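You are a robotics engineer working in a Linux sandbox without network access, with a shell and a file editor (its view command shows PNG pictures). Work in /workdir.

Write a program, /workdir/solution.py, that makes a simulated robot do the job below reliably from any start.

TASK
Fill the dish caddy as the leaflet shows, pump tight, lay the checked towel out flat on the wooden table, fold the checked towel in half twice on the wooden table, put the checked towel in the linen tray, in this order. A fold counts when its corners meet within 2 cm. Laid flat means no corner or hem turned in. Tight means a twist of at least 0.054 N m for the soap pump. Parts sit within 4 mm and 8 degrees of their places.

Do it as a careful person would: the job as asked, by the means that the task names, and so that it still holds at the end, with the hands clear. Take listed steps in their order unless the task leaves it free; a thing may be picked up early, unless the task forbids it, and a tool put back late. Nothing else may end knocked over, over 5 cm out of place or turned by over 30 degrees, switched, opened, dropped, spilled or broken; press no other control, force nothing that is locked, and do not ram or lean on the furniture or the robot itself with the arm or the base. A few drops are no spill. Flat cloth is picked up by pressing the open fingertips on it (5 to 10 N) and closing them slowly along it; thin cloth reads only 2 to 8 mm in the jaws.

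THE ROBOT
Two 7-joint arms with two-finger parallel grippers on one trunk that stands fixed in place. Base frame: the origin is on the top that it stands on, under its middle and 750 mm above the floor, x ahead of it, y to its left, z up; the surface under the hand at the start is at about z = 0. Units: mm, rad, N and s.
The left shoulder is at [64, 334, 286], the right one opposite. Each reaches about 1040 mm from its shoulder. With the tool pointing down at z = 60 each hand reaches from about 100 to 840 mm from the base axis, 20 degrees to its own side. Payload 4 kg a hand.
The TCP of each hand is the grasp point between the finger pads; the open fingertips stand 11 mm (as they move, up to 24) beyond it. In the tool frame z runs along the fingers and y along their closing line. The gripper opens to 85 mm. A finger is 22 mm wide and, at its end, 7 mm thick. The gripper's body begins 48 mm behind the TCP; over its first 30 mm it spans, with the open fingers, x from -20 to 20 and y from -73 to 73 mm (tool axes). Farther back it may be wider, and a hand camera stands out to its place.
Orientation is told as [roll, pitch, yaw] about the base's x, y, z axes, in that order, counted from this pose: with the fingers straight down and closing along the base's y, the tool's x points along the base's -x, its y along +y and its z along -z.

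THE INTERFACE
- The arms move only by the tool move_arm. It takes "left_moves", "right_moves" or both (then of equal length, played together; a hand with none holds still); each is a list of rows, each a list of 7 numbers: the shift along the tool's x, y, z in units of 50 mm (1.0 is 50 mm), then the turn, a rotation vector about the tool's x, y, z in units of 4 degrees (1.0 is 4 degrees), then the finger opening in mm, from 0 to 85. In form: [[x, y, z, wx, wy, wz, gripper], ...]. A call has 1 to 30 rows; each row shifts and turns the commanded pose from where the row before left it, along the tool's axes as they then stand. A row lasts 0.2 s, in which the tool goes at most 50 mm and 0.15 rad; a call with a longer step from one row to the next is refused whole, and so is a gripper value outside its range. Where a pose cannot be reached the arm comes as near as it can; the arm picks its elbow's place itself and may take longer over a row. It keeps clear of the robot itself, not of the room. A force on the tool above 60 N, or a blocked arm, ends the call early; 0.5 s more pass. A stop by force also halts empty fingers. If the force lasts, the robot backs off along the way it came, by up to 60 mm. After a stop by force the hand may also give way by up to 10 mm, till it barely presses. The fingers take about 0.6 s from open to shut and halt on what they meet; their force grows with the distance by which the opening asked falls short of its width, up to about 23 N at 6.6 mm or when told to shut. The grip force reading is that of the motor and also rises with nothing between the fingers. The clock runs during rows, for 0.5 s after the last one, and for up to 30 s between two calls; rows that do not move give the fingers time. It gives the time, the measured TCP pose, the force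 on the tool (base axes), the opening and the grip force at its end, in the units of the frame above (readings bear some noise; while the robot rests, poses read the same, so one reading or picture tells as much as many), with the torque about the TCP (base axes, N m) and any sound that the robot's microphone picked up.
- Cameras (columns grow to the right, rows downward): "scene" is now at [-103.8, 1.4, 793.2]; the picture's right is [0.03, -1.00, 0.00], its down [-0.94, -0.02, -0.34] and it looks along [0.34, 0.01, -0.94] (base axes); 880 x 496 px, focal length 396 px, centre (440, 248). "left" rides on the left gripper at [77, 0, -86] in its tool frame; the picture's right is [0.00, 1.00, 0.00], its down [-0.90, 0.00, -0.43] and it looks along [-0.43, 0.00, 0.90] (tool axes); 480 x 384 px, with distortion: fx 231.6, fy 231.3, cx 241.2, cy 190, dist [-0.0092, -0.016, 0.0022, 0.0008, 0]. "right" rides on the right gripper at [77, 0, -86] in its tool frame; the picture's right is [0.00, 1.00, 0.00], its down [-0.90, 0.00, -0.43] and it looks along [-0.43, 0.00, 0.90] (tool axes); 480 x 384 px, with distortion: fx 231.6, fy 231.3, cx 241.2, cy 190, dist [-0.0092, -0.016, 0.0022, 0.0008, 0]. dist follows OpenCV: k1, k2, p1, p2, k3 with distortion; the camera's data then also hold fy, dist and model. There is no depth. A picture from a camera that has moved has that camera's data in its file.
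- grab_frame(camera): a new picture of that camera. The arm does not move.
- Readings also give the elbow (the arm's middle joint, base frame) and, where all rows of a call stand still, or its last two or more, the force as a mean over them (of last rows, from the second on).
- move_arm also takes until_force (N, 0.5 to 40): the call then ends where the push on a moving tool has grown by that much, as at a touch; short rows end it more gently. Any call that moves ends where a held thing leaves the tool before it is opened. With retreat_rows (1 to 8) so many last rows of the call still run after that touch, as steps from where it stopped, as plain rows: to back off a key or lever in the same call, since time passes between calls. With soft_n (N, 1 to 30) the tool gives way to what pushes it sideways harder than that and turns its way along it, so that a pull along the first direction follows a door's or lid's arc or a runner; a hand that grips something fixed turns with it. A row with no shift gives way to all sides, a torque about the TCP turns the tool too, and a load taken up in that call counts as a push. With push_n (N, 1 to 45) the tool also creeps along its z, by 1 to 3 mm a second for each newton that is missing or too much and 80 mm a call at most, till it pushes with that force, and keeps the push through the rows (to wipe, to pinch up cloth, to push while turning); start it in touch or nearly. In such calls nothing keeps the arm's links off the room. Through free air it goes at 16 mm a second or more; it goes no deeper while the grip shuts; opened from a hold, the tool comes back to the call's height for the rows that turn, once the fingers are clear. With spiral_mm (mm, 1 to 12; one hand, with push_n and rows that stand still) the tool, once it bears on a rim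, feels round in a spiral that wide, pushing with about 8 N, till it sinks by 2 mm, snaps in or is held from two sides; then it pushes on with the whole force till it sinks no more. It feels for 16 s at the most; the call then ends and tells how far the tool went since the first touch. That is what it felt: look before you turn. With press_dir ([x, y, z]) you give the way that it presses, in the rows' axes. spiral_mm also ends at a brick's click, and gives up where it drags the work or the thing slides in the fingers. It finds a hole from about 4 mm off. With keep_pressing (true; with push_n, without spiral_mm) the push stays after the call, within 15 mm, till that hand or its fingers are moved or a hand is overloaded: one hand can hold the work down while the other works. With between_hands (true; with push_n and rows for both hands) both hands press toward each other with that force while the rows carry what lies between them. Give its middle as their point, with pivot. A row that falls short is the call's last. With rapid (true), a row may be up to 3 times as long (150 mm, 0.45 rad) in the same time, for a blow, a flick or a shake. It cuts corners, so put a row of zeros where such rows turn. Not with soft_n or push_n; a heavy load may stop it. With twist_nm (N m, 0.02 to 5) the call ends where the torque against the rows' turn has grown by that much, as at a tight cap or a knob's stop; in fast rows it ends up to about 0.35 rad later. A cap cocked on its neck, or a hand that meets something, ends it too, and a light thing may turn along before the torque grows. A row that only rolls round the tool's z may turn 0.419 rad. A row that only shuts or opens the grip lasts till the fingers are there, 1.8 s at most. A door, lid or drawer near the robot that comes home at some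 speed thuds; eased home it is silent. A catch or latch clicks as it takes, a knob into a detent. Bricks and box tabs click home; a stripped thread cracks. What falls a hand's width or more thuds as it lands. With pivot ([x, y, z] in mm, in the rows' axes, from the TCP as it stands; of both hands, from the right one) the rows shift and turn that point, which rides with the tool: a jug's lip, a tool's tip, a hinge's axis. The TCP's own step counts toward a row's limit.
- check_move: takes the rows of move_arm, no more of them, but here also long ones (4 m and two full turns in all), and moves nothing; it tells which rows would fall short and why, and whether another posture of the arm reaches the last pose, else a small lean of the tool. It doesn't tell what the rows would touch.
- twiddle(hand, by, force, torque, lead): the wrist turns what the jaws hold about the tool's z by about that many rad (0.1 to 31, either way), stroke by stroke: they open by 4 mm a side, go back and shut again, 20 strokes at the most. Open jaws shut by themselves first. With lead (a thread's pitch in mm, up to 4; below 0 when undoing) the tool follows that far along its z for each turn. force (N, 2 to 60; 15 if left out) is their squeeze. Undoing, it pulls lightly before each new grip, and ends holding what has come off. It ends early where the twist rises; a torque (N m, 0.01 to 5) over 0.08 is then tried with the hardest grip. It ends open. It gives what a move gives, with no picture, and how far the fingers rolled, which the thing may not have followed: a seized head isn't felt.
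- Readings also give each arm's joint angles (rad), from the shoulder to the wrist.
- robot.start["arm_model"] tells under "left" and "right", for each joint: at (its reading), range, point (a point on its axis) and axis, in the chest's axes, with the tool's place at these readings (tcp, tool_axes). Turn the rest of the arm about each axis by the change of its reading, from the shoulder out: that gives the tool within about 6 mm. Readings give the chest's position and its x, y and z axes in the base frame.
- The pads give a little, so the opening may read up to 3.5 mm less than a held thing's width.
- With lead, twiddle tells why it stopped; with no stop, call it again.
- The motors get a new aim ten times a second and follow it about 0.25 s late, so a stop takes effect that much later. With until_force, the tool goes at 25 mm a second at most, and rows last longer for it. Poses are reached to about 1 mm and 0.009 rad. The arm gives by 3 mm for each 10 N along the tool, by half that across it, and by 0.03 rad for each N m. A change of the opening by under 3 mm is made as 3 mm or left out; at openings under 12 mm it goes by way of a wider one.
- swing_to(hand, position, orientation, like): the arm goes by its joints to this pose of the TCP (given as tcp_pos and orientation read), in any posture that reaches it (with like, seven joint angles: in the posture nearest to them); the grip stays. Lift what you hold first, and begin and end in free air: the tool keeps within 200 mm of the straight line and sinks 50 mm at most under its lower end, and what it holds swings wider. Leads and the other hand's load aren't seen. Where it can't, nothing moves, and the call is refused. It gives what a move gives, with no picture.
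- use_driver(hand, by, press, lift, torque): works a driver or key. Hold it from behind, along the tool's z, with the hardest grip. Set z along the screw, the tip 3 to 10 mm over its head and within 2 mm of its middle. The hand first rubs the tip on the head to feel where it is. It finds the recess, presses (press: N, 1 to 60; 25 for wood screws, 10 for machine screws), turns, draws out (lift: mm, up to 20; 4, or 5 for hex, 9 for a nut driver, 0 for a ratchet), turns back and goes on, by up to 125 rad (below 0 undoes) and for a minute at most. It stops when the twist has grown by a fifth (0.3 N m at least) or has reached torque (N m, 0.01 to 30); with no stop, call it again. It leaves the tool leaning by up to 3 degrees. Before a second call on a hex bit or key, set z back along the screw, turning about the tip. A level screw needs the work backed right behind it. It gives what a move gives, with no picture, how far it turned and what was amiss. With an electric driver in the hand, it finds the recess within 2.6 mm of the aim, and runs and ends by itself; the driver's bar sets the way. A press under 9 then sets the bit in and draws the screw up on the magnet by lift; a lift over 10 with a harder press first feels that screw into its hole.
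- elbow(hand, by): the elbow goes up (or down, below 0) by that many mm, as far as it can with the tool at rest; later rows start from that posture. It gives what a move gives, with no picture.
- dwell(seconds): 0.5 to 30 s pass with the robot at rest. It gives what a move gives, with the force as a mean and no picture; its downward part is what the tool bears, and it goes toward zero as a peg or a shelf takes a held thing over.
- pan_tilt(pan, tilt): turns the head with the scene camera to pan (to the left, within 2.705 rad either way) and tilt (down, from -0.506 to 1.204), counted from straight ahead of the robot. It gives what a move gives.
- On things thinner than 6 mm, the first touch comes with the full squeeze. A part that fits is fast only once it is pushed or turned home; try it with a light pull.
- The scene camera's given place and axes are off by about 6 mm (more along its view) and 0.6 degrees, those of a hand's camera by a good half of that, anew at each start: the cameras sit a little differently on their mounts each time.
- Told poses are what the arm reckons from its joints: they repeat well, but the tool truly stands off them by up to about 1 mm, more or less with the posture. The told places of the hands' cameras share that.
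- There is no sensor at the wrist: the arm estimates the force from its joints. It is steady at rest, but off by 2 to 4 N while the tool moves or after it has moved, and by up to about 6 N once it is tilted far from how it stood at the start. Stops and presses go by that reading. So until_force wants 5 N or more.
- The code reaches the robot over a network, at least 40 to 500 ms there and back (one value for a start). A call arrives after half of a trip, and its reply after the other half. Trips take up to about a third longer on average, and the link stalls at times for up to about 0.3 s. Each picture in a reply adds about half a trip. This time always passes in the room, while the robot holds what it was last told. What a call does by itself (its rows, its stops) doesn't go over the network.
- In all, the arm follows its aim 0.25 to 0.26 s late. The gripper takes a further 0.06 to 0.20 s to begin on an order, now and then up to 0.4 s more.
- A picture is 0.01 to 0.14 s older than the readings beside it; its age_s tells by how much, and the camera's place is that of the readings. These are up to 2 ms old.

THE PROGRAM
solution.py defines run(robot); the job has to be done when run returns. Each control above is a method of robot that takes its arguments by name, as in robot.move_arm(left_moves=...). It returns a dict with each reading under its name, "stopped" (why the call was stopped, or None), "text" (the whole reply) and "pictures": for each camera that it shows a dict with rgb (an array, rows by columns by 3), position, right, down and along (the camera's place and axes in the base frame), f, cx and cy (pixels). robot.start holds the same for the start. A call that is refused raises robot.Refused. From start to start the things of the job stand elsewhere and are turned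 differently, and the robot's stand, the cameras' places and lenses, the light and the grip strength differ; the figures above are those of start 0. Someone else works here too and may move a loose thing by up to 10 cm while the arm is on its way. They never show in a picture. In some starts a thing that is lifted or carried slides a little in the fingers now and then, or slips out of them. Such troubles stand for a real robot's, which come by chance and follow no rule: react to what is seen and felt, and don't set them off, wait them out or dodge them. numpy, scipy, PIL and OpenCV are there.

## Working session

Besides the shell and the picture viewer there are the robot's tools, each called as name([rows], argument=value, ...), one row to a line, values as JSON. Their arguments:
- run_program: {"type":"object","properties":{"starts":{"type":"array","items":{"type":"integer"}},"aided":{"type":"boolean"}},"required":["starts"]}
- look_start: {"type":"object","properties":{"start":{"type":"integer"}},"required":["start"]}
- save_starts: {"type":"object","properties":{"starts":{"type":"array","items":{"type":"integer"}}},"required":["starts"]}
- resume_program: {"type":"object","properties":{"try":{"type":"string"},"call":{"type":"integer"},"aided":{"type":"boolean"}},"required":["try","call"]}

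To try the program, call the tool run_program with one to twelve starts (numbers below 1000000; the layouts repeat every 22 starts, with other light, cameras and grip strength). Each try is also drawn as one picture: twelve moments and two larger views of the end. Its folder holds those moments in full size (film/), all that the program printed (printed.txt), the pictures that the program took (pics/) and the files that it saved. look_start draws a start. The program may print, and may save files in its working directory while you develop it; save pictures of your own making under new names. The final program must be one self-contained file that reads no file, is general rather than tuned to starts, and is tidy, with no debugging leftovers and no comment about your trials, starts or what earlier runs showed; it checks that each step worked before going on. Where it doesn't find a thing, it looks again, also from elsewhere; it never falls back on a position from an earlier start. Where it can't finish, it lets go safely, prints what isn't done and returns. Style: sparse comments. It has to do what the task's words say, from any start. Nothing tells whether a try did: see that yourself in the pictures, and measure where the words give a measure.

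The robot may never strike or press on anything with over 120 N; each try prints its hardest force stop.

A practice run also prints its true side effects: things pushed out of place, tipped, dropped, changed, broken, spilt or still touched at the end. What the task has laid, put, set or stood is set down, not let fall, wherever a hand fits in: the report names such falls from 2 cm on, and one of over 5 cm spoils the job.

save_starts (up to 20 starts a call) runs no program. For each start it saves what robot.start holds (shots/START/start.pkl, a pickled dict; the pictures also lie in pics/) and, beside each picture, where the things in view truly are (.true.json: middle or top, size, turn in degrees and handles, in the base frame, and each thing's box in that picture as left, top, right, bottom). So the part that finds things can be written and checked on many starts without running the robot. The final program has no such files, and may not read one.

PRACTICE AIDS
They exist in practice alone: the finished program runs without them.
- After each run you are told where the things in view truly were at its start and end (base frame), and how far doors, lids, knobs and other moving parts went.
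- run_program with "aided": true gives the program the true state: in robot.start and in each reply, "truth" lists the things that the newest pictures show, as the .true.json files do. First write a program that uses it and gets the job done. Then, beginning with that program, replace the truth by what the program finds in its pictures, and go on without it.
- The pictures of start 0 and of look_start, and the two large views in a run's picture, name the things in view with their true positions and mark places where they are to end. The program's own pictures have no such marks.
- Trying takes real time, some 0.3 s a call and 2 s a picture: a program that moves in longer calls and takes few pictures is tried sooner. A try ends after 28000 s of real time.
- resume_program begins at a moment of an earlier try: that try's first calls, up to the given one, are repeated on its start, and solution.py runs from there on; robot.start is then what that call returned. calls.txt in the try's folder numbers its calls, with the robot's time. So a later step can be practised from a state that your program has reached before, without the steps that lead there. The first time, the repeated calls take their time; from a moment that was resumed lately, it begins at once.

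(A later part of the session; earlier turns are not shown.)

```bash
cd /workdir/dev; cat cloth.py; cat run_x.py e1.py dbg.py dbg2.py mk.sh mkv.sh lg.sh
```

```text
# ---------------------------------------------------------------- seeing the towel

LENGTH, BREADTH, CHECK = 492.0, 328.0, 33.0
SIZES = (LENGTH, BREADTH), (BREADTH, LENGTH / 2), (LENGTH / 2, BREADTH / 2)
DIAGONAL = math.hypot(LENGTH, BREADTH)


def tints(rgb, blur=0.8):
    """Log ratios that don't depend on brightness: green over red, and red over blue."""
    log = np.log(cv2.GaussianBlur(rgb.astype(np.float32), (0, 0), blur) + 8)
    return log[..., 1] - log[..., 0], log[..., 0] - log[..., 2]


def largest(mask):
    n, labels, stats, _ = cv2.connectedComponentsWithStats(mask.astype(np.uint8))
    return labels == 1 + np.argmax(stats[1:, cv2.CC_STAT_AREA]) if n > 1 else mask.astype(bool)


class Plan:
    """A picture laid onto a level plane: rows run along x, columns along y."""

    def __init__(self, view, low, high, res, z):
        self.low, self.high, self.res, self.z = vec(*low[:2]), high, res, z
        self.points = level_grid(low, high, res, z)
        uv = view.project(self.points).astype(np.float32)
        self.rgb = cv2.remap(view.rgb, uv[..., 0], uv[..., 1], cv2.INTER_LINEAR)
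        self.seen = view.sees(self.points)

    def sample(self, image, P):
        index = (np.asarray(P)[..., :2] - self.low) / self.res
        return ndimage.map_coordinates(image.astype(np.float32), np.moveaxis(index, -1, 0), order=1)

    def outline(self, mask):
        contours = cv2.findContours(mask.astype(np.uint8), cv2.RETR_EXTERNAL, cv2.CHAIN_APPROX_NONE)[0]
        c = max(contours, key=len)[:, 0]
        return self.points[c[:, 1], c[:, 0]]


class Corner:
    """A place to pinch: a tip, the way into the cloth and, at a true corner, its two hems."""

    def __init__(self, point, inward, hems=None, score=0.0):
        self.point, self.inward, self.hems, self.score = point, unit(inward), hems, score


def fit_line(points):
    middle = points.mean(0)
    _, s, vt = np.linalg.svd(points - middle, full_matrices=False)
    return middle, vt[0], s[1] / math.sqrt(len(points))


def crossing(p, d, q, e):
    return p + d * np.linalg.lstsq(np.c_[d, -e], q - p, rcond=None)[0][0]


def sides(ring):
    return np.linalg.norm(ring - np.roll(ring, -1, 0), axis=1)


class Cloth(Plan):
    """The towel as it lies on the table."""

    def __init__(self, view, low, high, res=1.5, z=2.0):
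        super().__init__(view, low, high, res, z)
        self.green, warm = tints(self.rgb)
        green = cv2.morphologyEx(((self.green > 0.3) & self.seen).astype(np.uint8), cv2.MORPH_OPEN, disc(1))
        body = self.body = largest(cv2.morphologyEx(green, cv2.MORPH_CLOSE, disc(14 / res)))
        if body.sum() * res ** 2 < 1500:
            raise Failed("the towel is not in sight")
        away = ndimage.distance_transform_edt(~body) * res
        white = np.percentile(warm[body & self.seen], 90)
        wood = warm[(away > 14) & (away < 60) & self.seen & (warm > white + 0.15)]
        limit = white + 0.45 * ((np.median(wood) if wood.size else white + 0.6) - white)
        mask = (((warm < limit) | (green > 0)) & (away < 15) & self.seen).astype(np.uint8)
        mask = cv2.morphologyEx(cv2.morphologyEx(mask, cv2.MORPH_CLOSE, disc(2)), cv2.MORPH_OPEN, disc(2))
        self.mask = ndimage.binary_fill_holes(largest(mask))
        self.area = self.mask.sum() * res ** 2
        self.edge = self.outline(self.mask)
        self.centre = self.points[self.mask].mean(0)
        self.corners = self.find_corners()

    def weave(self, point, a, b, size=62):
        """How well the checks run along a and b, undisturbed, in the square at point (0 to 1)."""
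        t = np.arange(4, size, 2.0)
        P = point + t[:, None, None] * a + t[None, :, None] * b
        if self.sample(self.seen, P).mean() < 0.9:
            return 0.0
        patch = self.sample(self.green, P)
        patch = (patch - patch.mean()) / (np.linalg.norm(patch - patch.mean()) + 1e-6)
        period, phase = (g.reshape(-1, 1) for g in np.meshgrid(CHECK * vec(0.9, 1, 1.1, 1.2), np.arange(0, 1, 0.05)))
        stripes = np.clip((np.abs((t / period - phase) % 1 - 0.5) - 0.15) * 8 + 0.5, 0, 1)
        along_a, along_b = (stripes[np.argmax(stripes @ (m - m.mean()) / stripes.std(1))]
                            for m in (patch.mean(1), patch.mean(0)))
        model = np.outer(along_a, along_b)
        return float(np.sum(patch * model) / (np.linalg.norm(model - model.mean()) + 1e-6))

    def tips(self, span=30):
        """Indices of the outline's sharpest outward points."""
        k = int(span / self.res / 1.15)
        chord = (np.roll(self.edge, k, 0) + np.roll(self.edge, -k, 0)) / 2
        sharp = np.linalg.norm(chord - self.edge, axis=1) * (self.sample(self.mask, chord) > 0.5)
        peaks = (sharp == ndimage.maximum_filter1d(sharp, 2 * k, mode="wrap")) & (sharp > 0.35 * span)
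        return np.flatnonzero(peaks)

    def find_corners(self):
        """The towel's own corners that lie flat and free: square, straight and true to the weave."""
        found, steps = [], np.arange(1, int(70 / self.res))
        clear = cv2.erode(self.seen.astype(np.uint8), disc(3), borderValue=0)
        for i in self.tips():
            tip, lines = self.edge[i], []
            for way in (1, -1):
                side = self.edge[(i + way * steps) % len(self.edge)]
                r = np.linalg.norm(side - tip, axis=1)
                side = side[(r > 7) & (r < 52)]
                if len(side) > 12 and r.max() > 48 and self.sample(clear, side).mean() > 0.9:
                    middle, d, rms = fit_line(side)
                    lines.append((middle, d * np.sign(d @ (middle - tip)), rms))
            if len(lines) < 2:
                continue
            (p, a, rms_a), (q, b, rms_b) = lines
            point = crossing(p, a, q, b)
            if max(rms_a, rms_b) < 2.2 and abs(a @ b) < 0.34 and norm(point - tip) < 9:
                score = self.weave(point, a, b)
                if score > 0.68 and all(norm(point - c.point) > 20 for c in found):
                    found.append(Corner(point, a + b, (a, b), score))
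        return found

    def extremity(self, way, near=None):
        """The outline's farthest point along a direction, as a place to pinch."""
        edge = self.edge if near is None else self.edge[np.linalg.norm(self.edge - near, axis=1) < 90]
        if not len(edge):
            raise Failed("the towel is not where it was")
        point = edge[np.argmax(edge @ way)]
        around = self.points[self.mask & (np.linalg.norm(self.points - point, axis=-1) < 45)]
        return Corner(point, around.mean(0) - point)

    def corner_near(self, point, reach):
        near = [c for c in self.corners if norm(c.point - point) < reach]
        return min(near, key=lambda c: norm(c.point - point), default=None)

    def long_hems(self):
        """Pairs of corners (left one first) with a long hem stretched between them."""
        pairs = []
        for a in self.corners:
            for b in self.corners:
                d = a.point - b.point
                if d[1] > 0 and -65 < norm(d) - LENGTH < 20 and \
                        max(h @ unit(d) for h in b.hems) > 0.9 and max(-h @ unit(d) for h in a.hems) > 0.9:
                    pairs.append((a, b))
        return sorted(pairs, key=lambda pair: -norm(pair[0].point - pair[1].point))

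    def hem_from(self, corner, way):
        """The far end of the straight piece of outline that leaves a corner along one of its hems."""
        start = np.argmin(np.linalg.norm(self.edge - corner.point, axis=1))
        walk = np.roll(self.edge, -start, 0) - corner.point
        walk = walk if walk[20] @ way > walk[-20] @ way else walk[::-1]
        end = 30
        while end < len(walk) // 2:
            middle, d, _ = fit_line(walk[:end])
            if np.abs(np.cross(walk[:end + 5] - middle, d)[:, 2]).max() > 7:
                break
            end += 5
        return corner.point + walk[end - 1]

    def bounds(self, edge):
        """The least rectangle round an outline, as a ring of corners that begins with a long side."""
        ring = [at_height(p, self.z) for p in cv2.boxPoints(cv2.minAreaRect(edge[:, :2].astype(np.float32)))]
        return np.roll(ring, int(norm(ring[0] - ring[1]) < norm(ring[1] - ring[2])), 0)

    def rectangle(self, size, slack=(13, 13), stray=8):
        """The ring of corners if the towel lies as a rectangle of this size, with no more slack in its sides."""
        ring, lines = self.bounds(self.edge), []
        if np.abs(sides(ring)[:2] - size).max() > 40:
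            return None
        for a, b in zip(ring, np.roll(ring, -1, 0)):
            along, off = (self.edge - a) @ unit(b - a), np.abs(np.cross(self.edge - a, unit(b - a))[:, 2])
            side = self.edge[(np.abs(along / norm(b - a) - 0.5) < 0.4) & (off < 45)]
            lines.append(fit_line(side if len(side) > 20 else np.array([a, b]))[:2])
        ring = np.array([crossing(*lines[i - 1], *lines[i]) for i in range(4)])
        polygon, excess = ring[:, :2].astype(np.float32), sides(ring) - np.tile(size, 2)
        off = [abs(cv2.pointPolygonTest(polygon, (float(x), float(y)), True)) for x, y, _ in self.edge[::2]]
        note('rect', size, excess, 'stray %.1f'%np.percentile(off, 98))
        return ring if excess.max() < 13 and min(excess + np.tile(slack, 2)) > 0 and np.percentile(off, 98) < stray else None

    def all_corners(self, slack, stray=8):
        """The four corners in a ring, if the towel lies open and none of them is turned in."""
        ring = self.rectangle(SIZES[0], slack, stray)
        corners = [None] if ring is None else [self.corner_near(p, stray + 4) for p in ring]
        return corners if all(corners) else None

    def lies_folded_in(self, tray):
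        edge = self.outline(self.body)
        excess = sides(self.bounds(edge))[:2] - SIZES[2]
        note('in tray', np.abs(tray.own(edge)).max(0), excess)
        return np.all(np.abs(tray.own(edge)[:, :2]) < (156, 116)) and excess.min() > -35 and excess.max() < 16

    def has_moved(self, view):
        """Whether a newer picture shows green where there was none."""
        green = tints(Plan(view, self.low, self.high, self.res, self.z).rgb)[0] > 0.3
        before = cv2.dilate((self.green > 0.2).astype(np.uint8), disc(2)) > 0
        note('moved? %.3f'%(np.sum(green & ~before)/(green.sum()+1)))
        return np.sum(green & ~before) > 0.08 * green.sum() + 150
def setup(robot):
    rig=Rig(robot); t=Towel(rig,-45); t.brink=566
    rig.offset['scene']=vec(-0.9,-3.4,-2.3,9.4,-2.9,-3.); t.tray.aside=True; t.tray.home=Thing(TRAY,(382,102,0)); return t
def cor(rig):
    rig.look('scene'); return np.array(tru(rig,'checked towel')['own_corners'])
def grab(t,opening=40,push=11,tilt=0.1,inset=8):
    t.park(); cloth=t.see(); ring=cloth.bounds(cloth.edge)
    r=cloth.rectangle(SIZES[2],(25,25),14); ring=ring if r is None else r
    a, b = min(ring[:2], ring[2:], key=lambda side: side[0][0] + side[1][0])
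    along = unit(a - b) * np.sign((a - b)[1]); inward=np.cross(along, UP)
    spots = {hand: Spot((a + b) / 2 + SIDE[hand] * (norm(a - b) / 2 - 23) * along + inset * inward, heading(along), inward) for hand in HANDS}
    return t.take(cloth, spots, [], opening=opening, push=push, tilt=tilt)
def transfer(t,mode,**k):
    hold=grab(t,**k); rig=t.rig; y=hold.centre[1]; offs(rig,'  pinched')
    if mode=='a':
        hold.carry([hold.centre-(50,0,0),at_height(hold.centre-(60,0,0),10)],step=15)
    else:
        hold.carry([at_height(hold.centre,200)],step=20); hold.carry([vec(480,y,200)],ABREAST,step=20); note('  hang z',cor(rig)[:,2])
        if mode=='c':
            t.draw_in(hold,t.brink-170); hold.carry([vec(t.brink-190,y,11)],step=8)
        else:
            hold.carry([vec(530,y,200)],step=20)
            hold.carry([vec(530-138*math.sin(a)-12*a,y,max(138*math.cos(a),10)) for a in np.linspace(0,1.5,11)],step=20)
            if mode=='b': hold.carry([hold.centre-(20,0,-6),hold.centre-(50,0,0)],step=15)
    offs(rig,'  laid'); let_go(rig,HANDS,26); t.park(); offs(rig,mode)
def fold2(t,inset=8,opening=40,push=11,tilt=0.1,near_old=False,more=1):
    t.park(); cloth=t.see(); ring=cloth.rectangle(SIZES[1],(25,25),14); y=t.middle-185; rig=t.rig
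    near, far = sorted(((ring[0] + ring[1]) / 2, (ring[2] + ring[3]) / 2), key=lambda p: p[0] + 0.5 * p[1])
    way, drop = unit(far - near), SIZES[1][0] / 2
    hold = t.take(cloth, {"left": Spot(far - inset * way, heading(way)+math.pi/2,-way), "right": Spot(near + inset * way, heading(way)+math.pi/2,way)}, t.lanes(y), opening, push, tilt)
    note('  pinched',cor(rig).astype(int).tolist())
    hold.half += more
    hold.carry([at_height(hold.centre, drop + 36)], step=25)
    hold.carry([vec(480, y, drop + 36)], ABREAST, step=25); note('  hang',cor(rig).astype(int).tolist())
    t.draw_in(hold, t.brink - drop - 5)
    hold.carry([vec(t.brink - drop - 25, y, 11)], step=8); offs(rig,'  laid')
    let_go(rig, HANDS); t.park(); offs(rig,'fold2')
def up(rig,hands,dz,grips):
    rig.trace({h:[(rig.pos(h)+dz*(i+1)/len(grips)*UP,rig.axes(h)) for i in range(len(grips))] for h in hands},grips)
def stage(t,c0,tag):
    rig=t.rig; rig.look('left'); note('  ',tag,'w',[rig.width(h) for h in HANDS],'z',[rig.pos(h)[2].item() for h in HANDS],'F',[rig.force(h)[2].item() for h in HANDS],(cor(rig)-c0)[:,1])
def run(robot):
    t=setup(robot); rig=t.rig; y=t.middle-185; drop=164
    t.park(); cloth=t.see(); ring=cloth.bounds(cloth.edge)
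    near, far = sorted(((ring[0] + ring[1]) / 2, (ring[2] + ring[3]) / 2), key=lambda p: p[0] + 0.5 * p[1]); way=unit(far-near)
    hold=t.hover(cloth,{"left": Spot(far - 14 * way, heading(way)), "right": Spot(near + 20 * way, heading(way))},t.lanes(y),OPENING)
    c0=cor(rig); hold.press(OPENING,PUSH); w=OPENING
    for goal,push in STAGES:
        ws=[w]*3+list(np.linspace(w,goal,max(1,round((w-goal)/5))+1)[1:])+[goal]*2; w=goal
        with contextlib.suppress(Slipped): hold.stroke(ws,[0]*len(ws),push)
        stage(t,c0,'closed')
    hold.measure(); up(rig,HANDS,20,[0]*3); hold.half+=1
    hold.carry([at_height(hold.centre, drop + 36)], step=25)
    hold.carry([vec(480, y, drop + 36)], ABREAST, step=25); note('  hang',cor(rig)[:,2]); rig.look('left')
    t.draw_in(hold, t.brink - drop - 5)
    hold.carry([vec(t.brink - drop - 25, y, 11)], step=8)
    let_go(rig, HANDS); t.park(); offs(rig,'fold2')


def spy(cls,name,show):
    f=getattr(cls,name)
    def g(self,*a,**k):
        r=f(self,*a,**k)
        try: show(self,a,k,r)
        except Exception as e: note('spy',name,repr(e))
        return r
    setattr(cls,name,g)
np.set_printoptions(precision=1,suppress=True,linewidth=200)
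def T(t): return 'None' if t is None else f'{t.p} t{math.degrees(t.tilt()):.0f} s{t.score:.2f}'
LOG=open('log.txt','w')
def note(*a): LOG.write(' '.join(map(str,a))+'\n'); LOG.flush()
N=[0]
def _call(s,a,k,r):
    N[0]+=1
    if k.get('until_force')==11 and r: note('  MET',s.pos('right'),s.force('right'),r[:20])
    if a[0]=='twiddle' and (r or s.now['strokes']>1): note('  tw',s.now['fingers rolled'],s.now['strokes'],s.pos('right'),r)
    opts={x:(round(v,2) if isinstance(v,float) else v) for x,v in k.items() if 'moves' not in x and x not in ('press_dir','like','position','orientation')}
    if a[0]!='twiddle' and (r or (opts and 'twist_nm' not in opts and 'push_n' not in opts and 'pan' not in opts)) and not ('until_force' in k and (not r or 'as was asked' in r)) and not (a[0]=='elbow' and k['by']<80):
        hs=[h for h in HANDS if h+'_moves' in k or k.get('hand')==h]
        extra=[l[:160] for l in s.now['text'].split('\n') if (':' not in l[:32] or 'sound' in l) and 'joints allow' not in l]
        note('  #%d t%.0f'%(N[0],s.now['t']),a[0],opts,*[f"{h[0]}{s.pos(h)} F{s.force(h)} w{s.width(h)}/{s.now[h+'_grip_force']}" for h in hs],(r or '').replace('the force on the tool changed by as much as was asked; the commanded pose now lies on the','TOUCH')[:110],*extra)
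spy(Rig,'call',_call)
spy(Rig,'look',lambda s,a,k,r:N.__setitem__(0,N[0]+1))
if 'Caddy' in globals():
    spy(Caddy,'find_station',lambda s,a,k,r:note('station',T(s.station),s.rig.offset['right']))
    spy(Caddy,'search',lambda s,a,k,r:note('found',a[0].name,T(r)))
    spy(Caddy,'take',lambda s,a,k,r:note('took #%d'%N[0],a[0].name,'w',s.rig.width('right'),s.rig.now['right_grip_force'],'held',r.p,rotvec(r.R)*57.3))
    spy(Caddy,'align',lambda s,a,k,r:note('align #%d'%N[0],r.p-a[1].p,rotvec(r.R@a[1].R.T)*57.3,'seat',s.seat(a[0]).p,'el',s.rig.now['right_elbow'][2],'UNSEEN'*(r is a[1])))
    spy(Caddy,'lower',lambda s,a,k,r:note('lower %.1f'%r,s.rig.pos('right')))
    spy(Caddy,'inspect',lambda s,a,k,r:note('inspect #%d'%N[0],a[0].name,r,T(s.things[a[0].name]),s.things[a[0].name].p-s.seat(a[0]).p,'yaw %.0f'%math.degrees(heading(s.things[a[0].name].R[:,0])),'caddy',s.caddy.p,'%.1f'%math.degrees(heading(s.caddy.R[:,0]))))
    spy(Caddy,'holding',lambda s,a,k,r:r or note('EMPTY',s.rig.width('right'),s.rig.grip['right'],s.rig.now['right_grip_force']))

def tw(rig,tag):
    r=rig.robot.grab_frame(camera='scene'); N[0]+=1
    for t in r.get('truth',[]):
        if t['name']=='checked towel':
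            c=np.array(t['own_corners']);note(tag,'#%d t%.0f'%(N[0],rig.now['t']),c.astype(int).tolist(),'open',t['lies_open'],'top',t['top_z'],np.linalg.norm(c-np.roll(c,1,0),axis=1).round().astype(int)); return t
_look=Rig.look
def look(s,camera):
    pass
    g=s.robot.grab_frame
    def keep(**k):
        s.last=g(**k); return s.last
    s.robot.grab_frame=keep
    try: return _look(s,camera)
    finally: s.robot.grab_frame=g
try: Rig.look=look
except Exception: pass
def tru(rig,name):
    return next((t for t in getattr(rig,'last',{}).get('truth',[]) if t['name']==name),None)
def _see(s,a,k,r):
    t=tru(s.rig,'checked towel'); more=[]
    if t:
        c=np.array(t['own_corners']); g=[round(norm(c[i]-c[j])) for i,j in itertools.combinations(range(4),2) if norm(c[i]-c[j])<70]
        more=['TRUE',c.astype(int).tolist(),t['lies_open'],t['top_z'],*(['GAPS',g] if g else [])]
    note('see #%d t%.0f'%(N[0],s.rig.now['t']),'a%.2f'%(r.area/LENGTH/BREADTH),[c.point[:2].round().astype(int).tolist() for c in r.corners],*more)
spy(Towel,'see',_see)
def enter(cls,name,show):
    f=getattr(cls,name)
    def g(self,*a,**k):
        show(self,a,k); return f(self,*a,**k)
    setattr(cls,name,g)
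for n in ('spread','lay_out','draw_out','smooth','fold','stow'): enter(Towel,n,lambda s,a,k,n=n:note('>>',n,'#%d'%N[0]))
_pinch=Hold.pinch
def pinch(s,*a):
    try: return _pinch(s,*a)
    finally: note('pinch #%d'%N[0],*[f"{h[0]}{p.point[:2].round()} y{math.degrees(s.twist[h]+s.bearing):.0f} w{s.rig.width(h)}/{s.rig.now[h+'_grip_force']}" for h,p in s.spots.items()])
Hold.pinch=pinch
spy(Hold,'stretch',lambda s,a,k,r:note('stretched %.0f'%(2*s.half+10)))
spy(Towel,'find_brink',lambda s,a,k,r:note('brink',s.brink))
spy(Tray,'find',lambda s,a,k,r:note('tray #%d'%N[0],r[0].p,'%.1f s%.2f'%(math.degrees(heading(r[0].R[:,1])),r[0].score),*([tru(s.rig,'linen tray')[x] for x in ('centre','yaw')] if tru(s.rig,'linen tray') else ())))
spy(Tray,'true_scene_camera',lambda s,a,k,r:note('scene',s.rig.offset['scene'],'right',s.rig.offset['right']))
def print(*a): note('>>',*a)

_move=Rig.move
def move(s,goals,*a,**k):
    try: return _move(s,goals,*a,**k)
    except Failed as e:
        if 'fell short' in str(e): note('  SHORT #%d'%N[0],*[f'{h[0]} goal{p} at{s.pos(h)} dR{norm(rotvec(s.axes(h).T@R)):.2f} q{s.joints(h)}' for h,(p,R) in goals.items()],[l[:150] for l in s.now['text'].split('\n') if ':' not in l[:32]])
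        raise
Rig.move=move

_hm=Cloth.has_moved
Cloth.has_moved=lambda s,v:(note('chk #%d'%N[0]),_hm(s,v))[1]

_stroke=Hold.stroke
def stroke(s,w,*a):
    f0=[s.rig.force(h)[2] for h in s.spots]
    try: return _stroke(s,w,*a)
    finally:
        if VERB: note('   stroke',np.array(f0),'->',np.array([s.rig.force(h)[2] for h in s.spots]),'z',np.array([s.rig.pos(h)[2] for h in s.spots]),'w',[s.rig.width(h) for h in s.spots])
Hold.stroke=stroke
VERB=0
def offs(rig,tag=''):
    """corner offsets about their mean: u toward the free edge, v along the crease"""
    rig.look('scene'); t=tru(rig,'checked towel'); c=np.array(t['own_corners']); m=c.mean(0)
    d=(m-np.array(t['centre']))[:2]; k=int(abs(d[0])>abs(d[1])); u=np.eye(3)[k]*np.sign(d[k]); v=np.eye(3)[1-k]*np.sign(d[1-k])
    o=np.argsort(c[:,2],kind='stable'); gap=max(norm(a-b) for a,b in itertools.combinations(c,2))
    note('OFFS',tag,'u',((c-m)@u).round().astype(int),'v',((c-m)@v).round().astype(int),'z',c[:,2].astype(int),'max %.0f'%gap,'top',t['top_z'])
cd /workdir/dev; cat core.py shapes.py parts.py caddy.py "$@" > ../solution.py; python3 -m pyflakes ../solution.py 2>/dev/null | head; python3 -c "import ast;ast.parse(open('../solution.py').read())"
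cd /workdir/dev; echo "$1" > v.py; shift; sh mk.sh cloth.py towel.py dbg.py dbg2.py run_x.py v.py "$@"
# short view of logs: lg.sh runprefix
for d in /workdir/runs/$1*; do echo "== $d"; grep -v -e '^align' -e '^found' -e '^station' $d/log.txt | sed -e 's/ caddy \[.*//' -e 's/ held .*//' -e 's/^lower \([-0-9.]*\).*/L\1/' -e 's/the twist at the wrist rose to the torque asked for/TW/' -e 's/^inspect \(#[0-9]*\) \(.*\) True.* s\([0-9.]*\) \(\[.*\]\)/ok \2 s\3 \4/' -e 's/^took \(#[0-9]*\) /\1 /' | tr -s ' ' | tr '\n' ';' | sed 's/;#/\n#/g'; echo; done
```

```bash
cd /workdir/dev; cat caddy.py; cat parts.py
```

```text
# ---------------------------------------------------------------- filling the caddy

SURE = 0.36
TRIES = 8
THREAD, PITCH, TWIST = 4 * math.pi, 3.0, 0.078
OVERVIEW = [((170, 30, 30), 1.57, 330, -0.2), ((160, 0, 30), 2.3, 330, 0.1), ((180, 0, 30), 3.14, 300, 0.2),
            ((160, 0, 30), 4.71, 330, 0.3)]
CLOSE_UP = [((0, 0, 30), 3.14, 210, 0.1), ((0, 0, 30), 1.9, 230, 0.1)]


class Caddy:
    """Finds the caddy and its parts and puts them together with the right hand."""

    def __init__(self, rig):
        self.rig, self.hand, self.arm = rig, "right", rig.arm["right"]
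        self.station = self.caddy = self.post = None
        self.things, self.done, self.opening = {}, [], OPEN

    def others(self, part):
        return [*(Thing(shape, self.station.p, self.station.R) for shape in (SURROUNDINGS, BOARD)), self.caddy,
                *(thing for name, thing in self.things.items() if name != part.name)]

    def screens(self, part):
        return self.others(part)[1:]

    def track_caddy(self, views, spread, extra=()):
        screens = [self.things[name] for name in self.things if name in self.done] + list(extra)
        caddy = refine(self.caddy, views, screens, (spread, spread, 0.01, 0.01, 0.01, 10 * spread))
        if caddy.score > SURE * 0.8:
            self.caddy = caddy

    def views(self, looks, shift=(0, 0, 0)):
        views = []
        for target, yaw, distance, slant in looks:
            for lean in (0, -0.25, 0.25):
                p, R = eye(self.station.world(vec(*target) + shift), yaw, distance, slant + lean)
                if self.arm.solve(p, R)[1] > 0.07 and hand_room(p, R, [OPEN], self.others(CUP)) > 12:
                    self.rig.fly({self.hand: (p, R)}, 160)
                    views.append(self.rig.look(self.hand))
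                    break
        return views

    def find_station(self):
        """Finds the board, then fits it and the hand camera's true mount to a round of pictures."""
        rig = self.rig
        for y, yaw in ((-520, 1.57), (-560, 2.8), (-350, 2.4), (-680, 1.3)):
            rig.fly({self.hand: eye(vec(390, y, 0), yaw, 420, -0.1)}, 300)
            view = rig.look(self.hand)
            guesses = Evidence([view], (120, y - 220), (560, y + 220), STATION.tones, 4, 76).guesses(
                STATION, [(np.eye(3), turns(360, 5), [0])], 3)
            self.station = max((refine(g, [view], spread=(15, 15, 0.01, 0.01, 0.01, 80)) for g in guesses),
                               key=lambda t: t.score)
            if self.station.score < 0.25:
                continue
            self.caddy = Thing(CADDY, self.station.p, self.station.R)
            guess, views = self.station, self.views(OVERVIEW + CLOSE_UP)

            def place(x):
                rig.offset[self.hand] = x[6:]
                for v in views:
                    v.mount(x[6:])
                return guess.nudged(x)

            self.station = settle(place, (15, 15, 0.01, 0.01, 0.01, 40, 3, 3, 4, 6, 6, 6), views,
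                                  reaches=(16, 12, 8, 6, 4, 3, 2, 1.5))
            if self.station.score > SURE:
                self.caddy, self.post = (Thing(shape, self.station.p, self.station.R) for shape in (CADDY, POST))
                self.track_caddy(views, 3)
                return views[:len(OVERVIEW)]
        raise Failed("the caddy was not found")

    def search(self, part, evidence, views):
        screens = self.screens(part)
        found = [refine(guess, views, screens) for guess in evidence.guesses(part.shape, part.rests, 8)]
        if part is PUMP:
            best = max(found, key=lambda t: t.score)
            found += [refine(Thing(part.shape, best.p, best.R @ rz(a)), views, screens) for a in turns(360, 45)]
        if part.name in self.things:
            found.append(refine(self.things[part.name], views, screens))
        free = [t for t in found if room(t.world(np.vstack(part.shape.cores)), screens) > -2 or self.seated(part, t)]
        return max(free, key=lambda t: t.score, default=None)

    def survey(self, views=None):
        """Finds every part that is not yet in the caddy, looking farther afield for those that are missing."""
        wanted = [part for part in (FLASK, SPONGE, PUMP, CUP, BRUSH) if part.name not in self.done]
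        if views is None:
            views = self.views(OVERVIEW[:1])
            if all(p.name in self.things and refine(self.things[p.name], views, self.screens(p),
                                                    (1, 1, 1, 20, 20, 20)).score > SURE for p in wanted):
                return
            views += self.views(OVERVIEW[1:])
        for shift in ((0, 0, 0), (-110, 0, 0), (30, 190, 0), (0, -150, 0), (60, 0, 0), (-60, 330, 0)):
            if any(shift):
                views = self.views(OVERVIEW, shift)
            middle = self.station.world(vec(165, 10, 0) + shift)
            evidence = Evidence(views, middle - (190, 240, 0), middle + (190, 240, 0),
                                {tone for part in wanted for tone in part.shape.tones}, top=150)
            for part in list(wanted):
                thing = self.search(part, evidence, views)
                self.things.pop(part.name, None)
                if thing and thing.score > SURE:
                    self.things[part.name] = thing
                    wanted.remove(part)
            if not wanted:
                return
        if any(part is self.next_part() for part in wanted):
            raise Failed(f"the {self.next_part().name} was not found")

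    def next_part(self):
        return next(part for part in PARTS if part.name not in self.done)

    def seat(self, part):
        base = self.post if part is PARKED_PUMP else self.caddy
        p = base.world(part.seat)
        if part is PUMP and FLASK.name in self.things:
            p = at_height(self.things[FLASK.name].world(48 * UP), p[2])
        return Thing(part.shape, p, base.R)

    def seated(self, part, thing):
        seat = self.seat(part)
        off = thing.p - seat.p
        tilt = min(thing.tilt(), math.pi - thing.tilt()) if part is SPONGE else thing.tilt()
        if part.name == PUMP.name:
            return norm(off[:2]) < 5 and -18 < off[2] < 8 and tilt < 0.2
        return norm(off[:2]) < 3.2 and abs(off[2]) < 4.5 and tilt < 0.1

    def align(self, part, held):
        """One picture shows both the held part and its seat. Returns the part's pose in the tool's frame."""
        rig = self.rig
        if not self.holding():
            raise Slipped(f"the {part.name} has left the fingers")
        tool, view = Thing(None, *rig.pose(self.hand)), rig.look(self.hand)
        fits = [settle(lambda x: guess.nudged(x).on(tool), (1.5, 0.7, 1.5, 15, 15, 25), [view], self.screens(part),
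                       (6, 4, 3, 2, 1.5))
                for guess in (held.nudged(np.r_[-sag * UP @ tool.R, 0, turn, 0])
                              for sag, turn in ((0, 0), (4, 0), (8, 0), (12, 0), (0, 70), (0, -70), (0, 150), (0, -150)))]
        best = max(fits, key=lambda t: t.score + 0.08 * (t is fits[0]))
        if best.score < 0.25:
            return held
        if part is PUMP:
            self.things[FLASK.name] = refine(self.things[FLASK.name], [view], [self.caddy, best], (1, 1, 0.3, 3, 3, 10))
        elif part is PARKED_PUMP:
            self.post = refine(self.post, [view], [best], (0.8, 0.8, 0.3, 0.1, 0.1, 0.1))
        else:
            self.track_caddy([view], 0.8, [best])
        return best.within(tool)

    def holding(self):
        asked, squeeze = self.rig.grip[self.hand], self.rig.now[self.hand + "_grip_force"]
        return self.rig.width(self.hand) > asked + 1.5 or (asked > 5 and squeeze > 2)

    def shut(self, opening, width):
        """Closes the fingers slowly on something of this width."""
        rig, firm = self.rig, max(min(width - 12, 0.66 * width), 0)
        widths = [*np.arange(opening - 4, max(width - 8, 0), -4), firm]
        with contextlib.suppress(Slipped):
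            rig.trace({self.hand: [rig.pose(self.hand)] * len(widths)}, widths)
        with contextlib.suppress(Slipped):
            rig.trace({self.hand: [rig.pose(self.hand)] * 3}, [firm] * 3)

    def take(self, part, start, grasp, opening):
        """Looks once more from close by, and grips. Returns the part's pose in the tool's frame."""
        rig, hand = self.rig, self.hand
        R = start.R @ grasp.R
        rig.fly({hand: (start.world(grasp.p) - 70 * R[:, 2], R)}, 160)
        start = refine(start, [rig.look(hand)], self.screens(part), (6, 6, 1.2, 25, 25, 100))
        if start.score < SURE * 0.85:
            raise Failed(f"the {part.name} is not where it was")
        p, R = start.world(grasp.p), start.R @ grasp.R
        self.opening = min(opening, OPEN)
        rig.set_grip([hand], self.opening)
        rig.move({hand: (p - 38 * R[:, 2], R)})
        if rig.move({hand: (p, R)}, step=10, until_force=11) and norm(rig.pos(hand) - p) > 3.5:
            raise Failed(f"the fingers met something on the way to the {part.name}")
        self.shut(self.opening, grasp.width)
        if not self.holding() or rig.width(hand) > grasp.width + 4:
            raise Failed(f"the {part.name} is not between the fingers")
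        held = Thing(part.shape, start.p, start.R).within(Thing(None, *rig.pose(hand)))
        return held.nudged(vec(0, -held.world(grasp.p @ UP * UP)[1], 0, 0, 0, 0))

    def tool_for(self, held, end, above=0.0):
        R = end.R @ held.R.T
        return end.p + above * UP - R @ held.p, R

    def carry(self, part, held, goal):
        """To the goal, no higher than the things on the way ask for."""
        rig, start = self.rig, self.rig.pose(self.hand)
        cloud = np.vstack([hand_cloud(round(rig.width(self.hand)))[::3], held.world(held.shape.point[::3])])
        laps = rig.route(self.hand, goal)[1]
        for height in range(int(start[0][2]) + 20, 260, 15):
            ends = [(at_height(p, max(p[2], height)), R) for p, R in (start, goal)]
            if all(room(p + cloud @ R.T, self.others(part)) > 11 for p, R in blend(*ends, np.linspace(0, 1, 30), laps)[0]):
                break
        rig.fly({self.hand: goal}, height)

    def lower(self, held, end, to=-3, rims=(), force=6):
        """Straight down, gently where it may touch. Returns how far above the end the held thing stopped."""
        p, R = self.tool_for(held, end)
        heights = [self.rig.pos(self.hand)[2] - p[2]]
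        while heights[-1] > to:
            slow = any(-3 < heights[-1] - rim < 8 for rim in (0, *rims))
            heights.append(max(heights[-1] - (2 if slow else 5), to))
        self.rig.trace({self.hand: [(p + h * UP, R) for h in heights]}, until_force=force)
        return self.rig.pos(self.hand)[2] - p[2]

    def insert(self, part, held, turn):
        """Past each rim in turn: by eye at first, then by feel. Returns whether the part went in, and how it is held."""
        rig, hand = self.rig, self.hand

        def end(across=0.0, along=0.0, swing=0.0):
            seat = self.seat(part)
            jaws = unit(at_height(seat.R @ turn @ held.R[1], 0))
            return Thing(part.shape, seat.p + along * jaws + across * np.cross(jaws, UP), rot(swing * jaws) @ seat.R @ turn)

        self.carry(part, held, self.tool_for(held, end(), part.rims[0] + 16))
        held = self.align(part, held)
        for rim, to in zip(part.rims, [r + 6 for r in part.rims[1:]] + [-3]):
            for attempt, grope in enumerate(part.gropes):
                if attempt == 0 or (not any(grope) and part is not PARKED_PUMP):
                    rig.move({hand: self.tool_for(held, end(), rim + 4)}, step=12)
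                    held = self.align(part, held)
                p, R = self.tool_for(held, end(*grope), rim + 3)
                if hand_room(p - (rim + 3) * UP, R, [round(rig.width(hand))], self.others(part)) < -1:
                    return False, held
                rig.move({hand: (p, R)}, step=12)
                short = self.lower(held, end(*grope), to, [rim])
                if max(to, 0) + 3.5 < short < rim - 6:
                    short = self.lower(held, end(*grope), to, force=12)
                if short < max(to, 0) + 3.5:
                    break
            else:
                return False, held
        return True, held

    def let_go(self, width):
        rig, hand = self.rig, self.hand
        rig.trace({hand: [rig.pose(hand)] * 4}, [min(width + more, OPEN) for more in (0, 5, 10, 10)])
        rig.shift([hand], -55 * rig.axes(hand)[:, 2], step=20)
        rig.set_grip([hand], OPEN)

    def move_part(self, part):
        """One pick and place: into the seat, or to a spot with more room. Returns which it was."""
        (start, grasp, opening, end), direct = plan_part(
            self.arm, part, self.things[part.name], self.seat(part), self.station, self.others(part))
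        taken, placed = self.take(part, start, grasp, opening), False
        try:
            if direct:
                placed, held = self.insert(part, taken, self.seat(part).R.T @ end.R)
        except Slipped:
            raise
        except Failed as why:
            print(f"{part.name}: {why}")
        if not placed:
            held, end = taken, start if direct else end
            self.carry(part, held, self.tool_for(held, end, 18))
            self.lower(held, end, -3)
        self.things[part.name] = held.on(Thing(None, *self.rig.pose(self.hand)))
        self.let_go(grasp.width)
        return placed

    def inspect(self, part):
        """Whether the part sits in its place, by two close looks."""
        target = self.station.own(self.seat(part).p)
        views = self.views([(target, yaw, 215, slant) for yaw, slant in ((3.14, 0.25), (1.7, 0.1))])
        self.track_caddy(views, 5, [self.things[part.name]])
        guesses = [self.things[part.name]]
        if part.name == PUMP.name:
            guesses = [Thing(STANDING_PUMP, guesses[0].p, rz(a)) for a in turns(360, 12)]
        thing = self.things[part.name] = max((refine(guess, views, self.screens(part), (4, 4, 4, 50, 50, 120))
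                                              for guess in guesses), key=lambda t: t.score)
        return thing.score > SURE * 0.8 and self.seated(part, thing)

    def screw(self):
        """Turns the pump down by its collar, the nozzle between the fingers, till it is tight."""
        rig, hand, pump = self.rig, self.hand, self.things[PUMP.name]
        lowest = heading(pump.p - self.arm.point[0]) + 0.3
        yaw = lowest + 5.7 - (lowest + 5.7 - heading(pump.R[:, 0])) % math.pi
        rig.fly({hand: (pump.p + 75 * UP, down(yaw))}, 190)
        if rig.move({hand: (pump.p + 17.5 * UP, down(yaw))}, step=12, until_force=11):
            raise Failed("the fingers met something on the way to the collar")
        turned, tight = 0.0, False
        while not tight and turned < THREAD + 4:
            stroke = float(np.clip(THREAD - 0.5 - turned, 0.15, 1))
            if yaw - stroke < lowest + 0.2:
                rig.set_grip([hand], OPEN)
                yaw += math.pi
                rig.move({hand: (at_height(pump.p, rig.pos(hand)[2]), down(yaw))})
            tight = "twist" in (rig.call("twiddle", hand=hand, by=stroke, lead=PITCH, torque=TWIST) or "")
            rig.grip[hand] = rig.width(hand)
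            if not 26 < rig.width(hand) < 55:
                raise Failed("the collar was not between the fingers")
            turned += rig.now["fingers rolled"]
            yaw += wrap(heading(-rig.axes(hand)[:, 0]) - yaw)
        if tight:
            self.shut(45, 30)
            rig.trace({hand: [(rig.pos(hand), down(yaw - a)) for a in (0.03, 0.06, 0.085, 0.085)]})
        self.things[PUMP.name] = Thing(pump.shape, rig.pos(hand) - 17.5 * UP, pump.R)
        rig.set_grip([hand], OPEN)
        rig.shift([hand], 60 * UP)
        return tight and self.inspect(PUMP) and self.things[PUMP.name].p[2] < self.seat(PUMP).p[2] - 3

    def back_off(self):
        rig, hand = self.rig, self.hand
        rig.set_grip([hand], min(max(rig.width(hand), self.opening), OPEN))
        if rig.pos(hand)[2] < 150:
            rig.shift([hand], -50 * rig.axes(hand)[:, 2], step=20, until_force=30)
        rig.set_grip([hand], OPEN)

    def put(self, part):
        """One attempt at a part. Returns whether it then sits in its place."""
        def there(stage):
            return part.name in self.things and self.seated(stage, self.things[part.name]) and self.inspect(stage)

        if not there(part):
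            if not (part is PUMP and there(PARKED_PUMP)):
                self.survey()
                if part is PUMP and self.things[part.name].tilt() > 0.3:
                    if not (self.move_part(PARKED_PUMP) and there(PARKED_PUMP)):
                        return False
            if not ((self.seated(part, self.things[part.name]) or self.move_part(part)) and self.inspect(part)):
                return False
        return part is not PUMP or self.screw()

    def fill(self):
        self.survey(self.find_station())
        for part in PARTS:
            for _ in range(TRIES):
                try:
                    if self.put(part):
                        self.done.append(part.name)
                        break
                except Failed as why:
                    print(f"{part.name}: {why}")
                    self.back_off()
            else:
                raise Failed(f"the {part.name} could not be put in its place")


# ---------------------------------------------------------------- the caddy and its parts

def turns(period, step):
    return np.radians(np.arange(0, period, step))


def tipped(degrees, roll=0):
    return rot([0, math.radians(degrees), 0]) @ rz(math.radians(roll))


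RING, SLOT, POCKET = vec(0, -64.5, 14), vec(0, -4.3, 14), vec(0, 67.9, 14)
FLOORS = (0, 8)
HOLE = vec(130, 75, 70)
BOARD_SOLIDS = [(box((320, 220, 8), (105.4, 0, 4)), "grey"), (box((24, 24, 62), HOLE - 31 * UP), "grey")]
POST = Shape(BOARD_SOLIDS[1:], [lathe((3.5, 0), middle=HOLE, sides=12)], spacing=2)
CADDY_SOLIDS = [(box((78, 126.5, 28), (0, 35.75, 22)), "cream"), (box((78, 71.5, 6), (0, -63.25, 11)), "cream"),
                (lathe((32.3, 0), (32.3, 13.8), middle=RING), "cream")]
OPENINGS = [frame((67, 31), SLOT + 22 * UP), frame((48.2, 48.2), POCKET + 22 * UP), lathe((28.3, 13.8), middle=RING)]
BOARD, CADDY, STATION = Shape(BOARD_SOLIDS), Shape(CADDY_SOLIDS, OPENINGS), Shape(BOARD_SOLIDS + CADDY_SOLIDS, OPENINGS)
# What stands round the board: the leaflet behind the caddy, the wall and the table.
SURROUNDINGS = Shape([(np.vstack([box((250, 520, 0), (-190, -90, 0)), box((60, 520, 0), (-240, -90, 280))]), None),
                      (box((900, 20, 900), (100, -365, 450)), None), (box((1200, 1200, 20), (100, 0, -10)), None)],
                     spacing=500)


Grasp = collections.namedtuple("Grasp", "p R width rank")


def grasps(sides, holds, leans=range(-60, 61, 10)):
    """Tool poses in a part's frame, from (heading, width there) and (height between the pads, tips beyond it)."""
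    return [Grasp(height * UP + (beyond - tip_length(width)) * R[:, 2], R, width, rank)
            for yaw, width in sides for lean in leans for R in [down(yaw, math.radians(lean))]
            for rank, (height, beyond) in enumerate(holds)]


def all_round(width, step=15):
    return [(a, width) for a in turns(360, step)]


# rests: (axes, turns about the vertical, heights of the floor); rims: how far above its seat it may catch;
# alike: turns that leave a seated part the same; shoves: more grasps, for moving it to where there is room.
# gropes: where to feel for the opening, as mm across and along the jaws' line and a swing about that line.
RINGS = [(0, 0), (0, 0), (1.3, 0), (-1.3, 0), (0, 1.2), (0, -1.2), (0, 0), (2.5, 0), (-2.5, 0), (1.2, 1.2), (-1.2, -1.2),
         (-1.2, 1.2), (1.2, -1.2), (0, 0), (3.7, 0), (-3.7, 0), (0, 2.4), (0, -2.4)]
SWINGS = [(0, along, 0.014 * k) for along, n in ((0, 6), (0.8, 3), (-0.8, 3)) for k in sorted(range(-n, n + 1), key=abs)]
Part = collections.namedtuple("Part", "name shape rests seat rims alike grasps shoves gropes", defaults=[RINGS])
ROUND = [rz(a) for a in turns(360, 15)]
SQUARE = [rz(a) for a in turns(360, 90)]
LYING = (-105, -90, 90, 105)
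CUP = Part(
    "drip cup", Shape([(lathe((27.2, -15), (27.7, 15.4)), "grey")], [lathe((25.3, 15.4))]),
    [(tipped(0), [0], FLOORS), (tipped(15), turns(360, 45), [0]), (tipped(90), turns(360, 15), FLOORS)],
    RING + 15 * UP, [14], ROUND, grasps(all_round(55), [(8, 5), (12, 2)]), grasps(all_round(55), [(0, 8)], LYING))
BRUSH = Part(
    "palm brush", Shape([(lathe((21.2, -33), (21.2, -10.5)), "wood"), (lathe((22, -10.5), (22, 0)), "wood"),
                         (lathe((9.5, 0), (15.6, 14), (16, 27), (10, 33)), "wood")]),
    [(tipped(0), [0], FLOORS), (tipped(19), turns(360, 30), [0]), (tipped(90), turns(360, 15), FLOORS)],
    RING + 37 * UP, [26], ROUND, grasps(all_round(32), [(21, 11), (21, 6)]), grasps(all_round(44), [(-8, 8)], LYING))
SPONGE = Part(
    "sponge", Shape([(pillow((63.6, 27.6, 51.4), 3.5), "pink")]),
    [(tipped(*t), turns(180, 10), FLOORS) for t in ((0, 0), (90, 0), (90, 90))] +
    [(tipped(*t), turns(360, 12), [0]) for t in ((14, 90), (10, 0))],
    SLOT + 26 * UP, [22], SQUARE[::2], grasps(list(zip(turns(360, 90), (28, 64, 28, 64))), [(12, 11), (14, 4)]),
    grasps(list(zip(turns(360, 90), (28, 64, 28, 64))), [(0, 7), (14, 7)], LYING))
FLASK = Part(
    "flask", Shape([(pillow((45.8, 45.8, 80), 4, (0, 0, -8.5)), "orange"), (lathe((11, 31.5), (11, 48.2)), "orange")],
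                   [lathe((7, 48.2))]),
    [(tipped(0), turns(90, 10), FLOORS), (tipped(12), turns(360, 15), [0]), (tipped(90), turns(360, 10), FLOORS)],
    POCKET + 48.5 * UP, [22], SQUARE, grasps(all_round(46, 90), [(12, 14), (16, 8)]),
    grasps(all_round(46, 90), [(-8, 10), (12, 10), (-28, 10)], LYING) + grasps(all_round(22, 30), [(41, 6)], [0]))
PUMP_TOP = [lathe((14.7, -8.8), (14.7, 8.8), sides=20), lathe((4.2, 8.8), (4.2, 25.3), sides=12),
            lathe((8.6, 25.3), (8.6, 34.7), sides=16), box((24, 6, 6), (20, 0, 31))]
STANDING_PUMP = Shape([(solid, "slate") for solid in PUMP_TOP])
PUMP = Part(
    "pump", Shape([*((solid, "black") for solid in PUMP_TOP), (lathe((2.7, -68.5), (2.7, -8.8), sides=12), "white")]),
    [(tipped(t, roll), turns(360, 8), FLOORS) for t in (80, 92, 113) for roll in (-70, 70)] +
    [(tipped(90, 180), turns(360, 8), FLOORS)],
    POCKET + 100 * UP, [65, 6], [rz(-0.07)], grasps(all_round(30, 10), [(0, 7), (0, 4)], (0, 20, 30, 40, 50, 60)),
    grasps(all_round(30, 10), [(0, 6), (-8, 6), (8, 6)], (-115, -90, -70, 70, 90, 115)) +
    grasps(all_round(5, 10), [(-23, 6), (-33, 6), (-45, 6), (-58, 6)], (-115, -90, 90, 115)))
# A lying pump is first stood in the post on the board, to be taken from above.
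PARKED_PUMP = PUMP._replace(seat=HOLE + 8.8 * UP, rims=[60], alike=ROUND, gropes=SWINGS)
PARTS = CUP, BRUSH, SPONGE, FLASK, PUMP


@functools.lru_cache(maxsize=None)
def hand_cloud(width):
    """Points on the fingers, palm, camera and wrist."""
    fine = [Shape([(block, None)], spacing=5 if i < 2 else 9).point for i, block in enumerate(hand_blocks(width))]
    camera = Shape([(box((62, 50, 50), (69, 0, -98)), None)], spacing=9).point
    wrist = lathe(*((44 if z > -170 else 52, z) for z in range(-95, -360, -22)), sides=16)
    return np.vstack([*fine, camera, wrist])


def room(points, things, enough=20.0):
    """The least distance from these points to these things."""
    least = enough
    for thing in things:
        low, high = thing.shape.corners.min(0) - enough, thing.shape.corners.max(0) + enough
        own = thing.own(points)
        near = np.all((own > low) & (own < high), 1)
        if near.any():
            least = min(least, float(thing.distance(points[near]).min()))
    return least


def hand_room(p, R, widths, things):
    """The room round a hand that comes along its fingers to this pose, and opens or shuts there."""
    stages = [(0, w) for w in widths] + [(back, max(widths)) for back in (20, 45)]
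    return room(np.vstack([p + (hand_cloud(w) - back * UP) @ R.T for back, w in stages]), things)


def eye(target, yaw, distance, slant=0.0):
    """The tool's pose that shows the target in the clear part of its picture, `slant` off the vertical."""
    R = down(yaw, slant - 0.18)
    return target - distance * (flat(yaw) * math.sin(slant) - UP * math.cos(slant)) - R @ LENS, R


def strain(R, gap):
    """What a tool pose costs: by its slant and its lack of room."""
    slant = 1 + R[2, 2]
    return slant + 4 * slant ** 2 + 4 * R[2, 1] ** 2 + 3 * math.exp(-gap / 2.5)


def awkward(arm, p, R):
    """A cost for leaning the hand so that the wrist comes round the shoulder, where the elbow sinks."""
    return 3 * max(R[:, 2] @ flat(heading(p - arm.point[0])), 0) + 2 * max(R[1, 2], 0) * (p[0] < 330)


def plan(arm, choices, starts, ends, others):
    """The best way to bring a part from where it is to one of the ends: (start, grasp, opening, end), or None."""
    options = []
    for start, grasp in itertools.product(starts, choices):
        p, R = start.world(grasp.p), start.R @ grasp.R
        if R[2, 2] > -0.4 or abs(R[2, 1]) > 0.3 or room(p + hand_cloud(grasp.width + 5) @ R.T, [start]) < 1:
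            continue
        for opening, cost in ((grasp.width + 18, 0), (grasp.width + 9, 0.4)):
            gap = hand_room(p, R, (grasp.width, opening), others)
            if gap > 1.5:
                cost += strain(R, gap) + 0.3 * grasp.rank + (grasp.width < 10)
                options += [(cost + strain(S, 20) + 0.08 * abs(spin_between(R, S)) + 4 * max(S[2, 0], 0),
                             start, grasp, opening, end)
                            for end in ends for S in [end.R @ grasp.R] if S[2, 2] < -0.45 and S[2, 0] < 0.45]
                break

    @functools.lru_cache(maxsize=None)
    def reaches(*pose):
        p, R = vec(*pose[:3]), np.reshape(pose[3:], (3, 3))
        return all(arm.solve(p + offset, R)[1] > 0.07 for offset in (0, 70 * UP, -70 * R[:, 2]))

    best = math.inf, None
    for cost, start, grasp, opening, end in sorted(options, key=lambda o: o[0]):
        if cost > best[0] - 0.3:
            break
        poses = [(thing.world(grasp.p), thing.R @ grasp.R) for thing in (start, end)]
        if all(reaches(*p.round(), *R.round(3).flat) for p, R in poses):
            gap = hand_room(*poses[1], (grasp.width, grasp.width + 10), others)
            cost += 1.5 * math.exp(-gap / 2.5) + sum(awkward(arm, *pose) for pose in poses)
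            if gap > 1.5 and cost < best[0]:
                best = cost, (start, grasp, opening, end)
    return best[1]


def plan_part(arm, part, thing, seat, station, others):
    """A plan into the seat or, failing that, to a free spot on the board from which there is one."""
    def both_ways(t):
        return [t, Thing(t.shape, t.p, t.R @ tipped(180))] if part is SPONGE else [t]

    seats = [Thing(part.shape, seat.p, seat.R @ turn) for turn in part.alike]
    direct = plan(arm, part.grasps, both_ways(thing), seats, others)
    if direct:
        return direct, True
    axis = thing.R[:, 2]
    level = rot(unit(np.cross(UP, axis)) * ((thing.tilt() > 0.8) * math.pi / 2 - thing.tilt())) @ thing.R
    spots = [station.world((x, y, 8)) for x in (200, 160, 120) for y in (-45, -15, 15)]
    for spot, yaw in itertools.product(sorted(spots, key=lambda s: -room(s[None] + 20 * UP, others[3:], 110))[:3],
                                       (0.7, 1.2, -1.4, 2.4, -2.4)):
        R = rz(yaw - heading(axis)) @ level
        end = Thing(part.shape, spot - UP * (part.shape.corners @ R[2]).min(), R)
        if room(end.world(part.shape.point), others[3:]) > 10 and plan(arm, part.grasps, both_ways(end), seats, others):
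            shove = plan(arm, part.grasps + part.shoves, [thing], [end], others)
            if shove:
                return shove, False
    raise Failed(f"there is no room to take the {part.name}")
```

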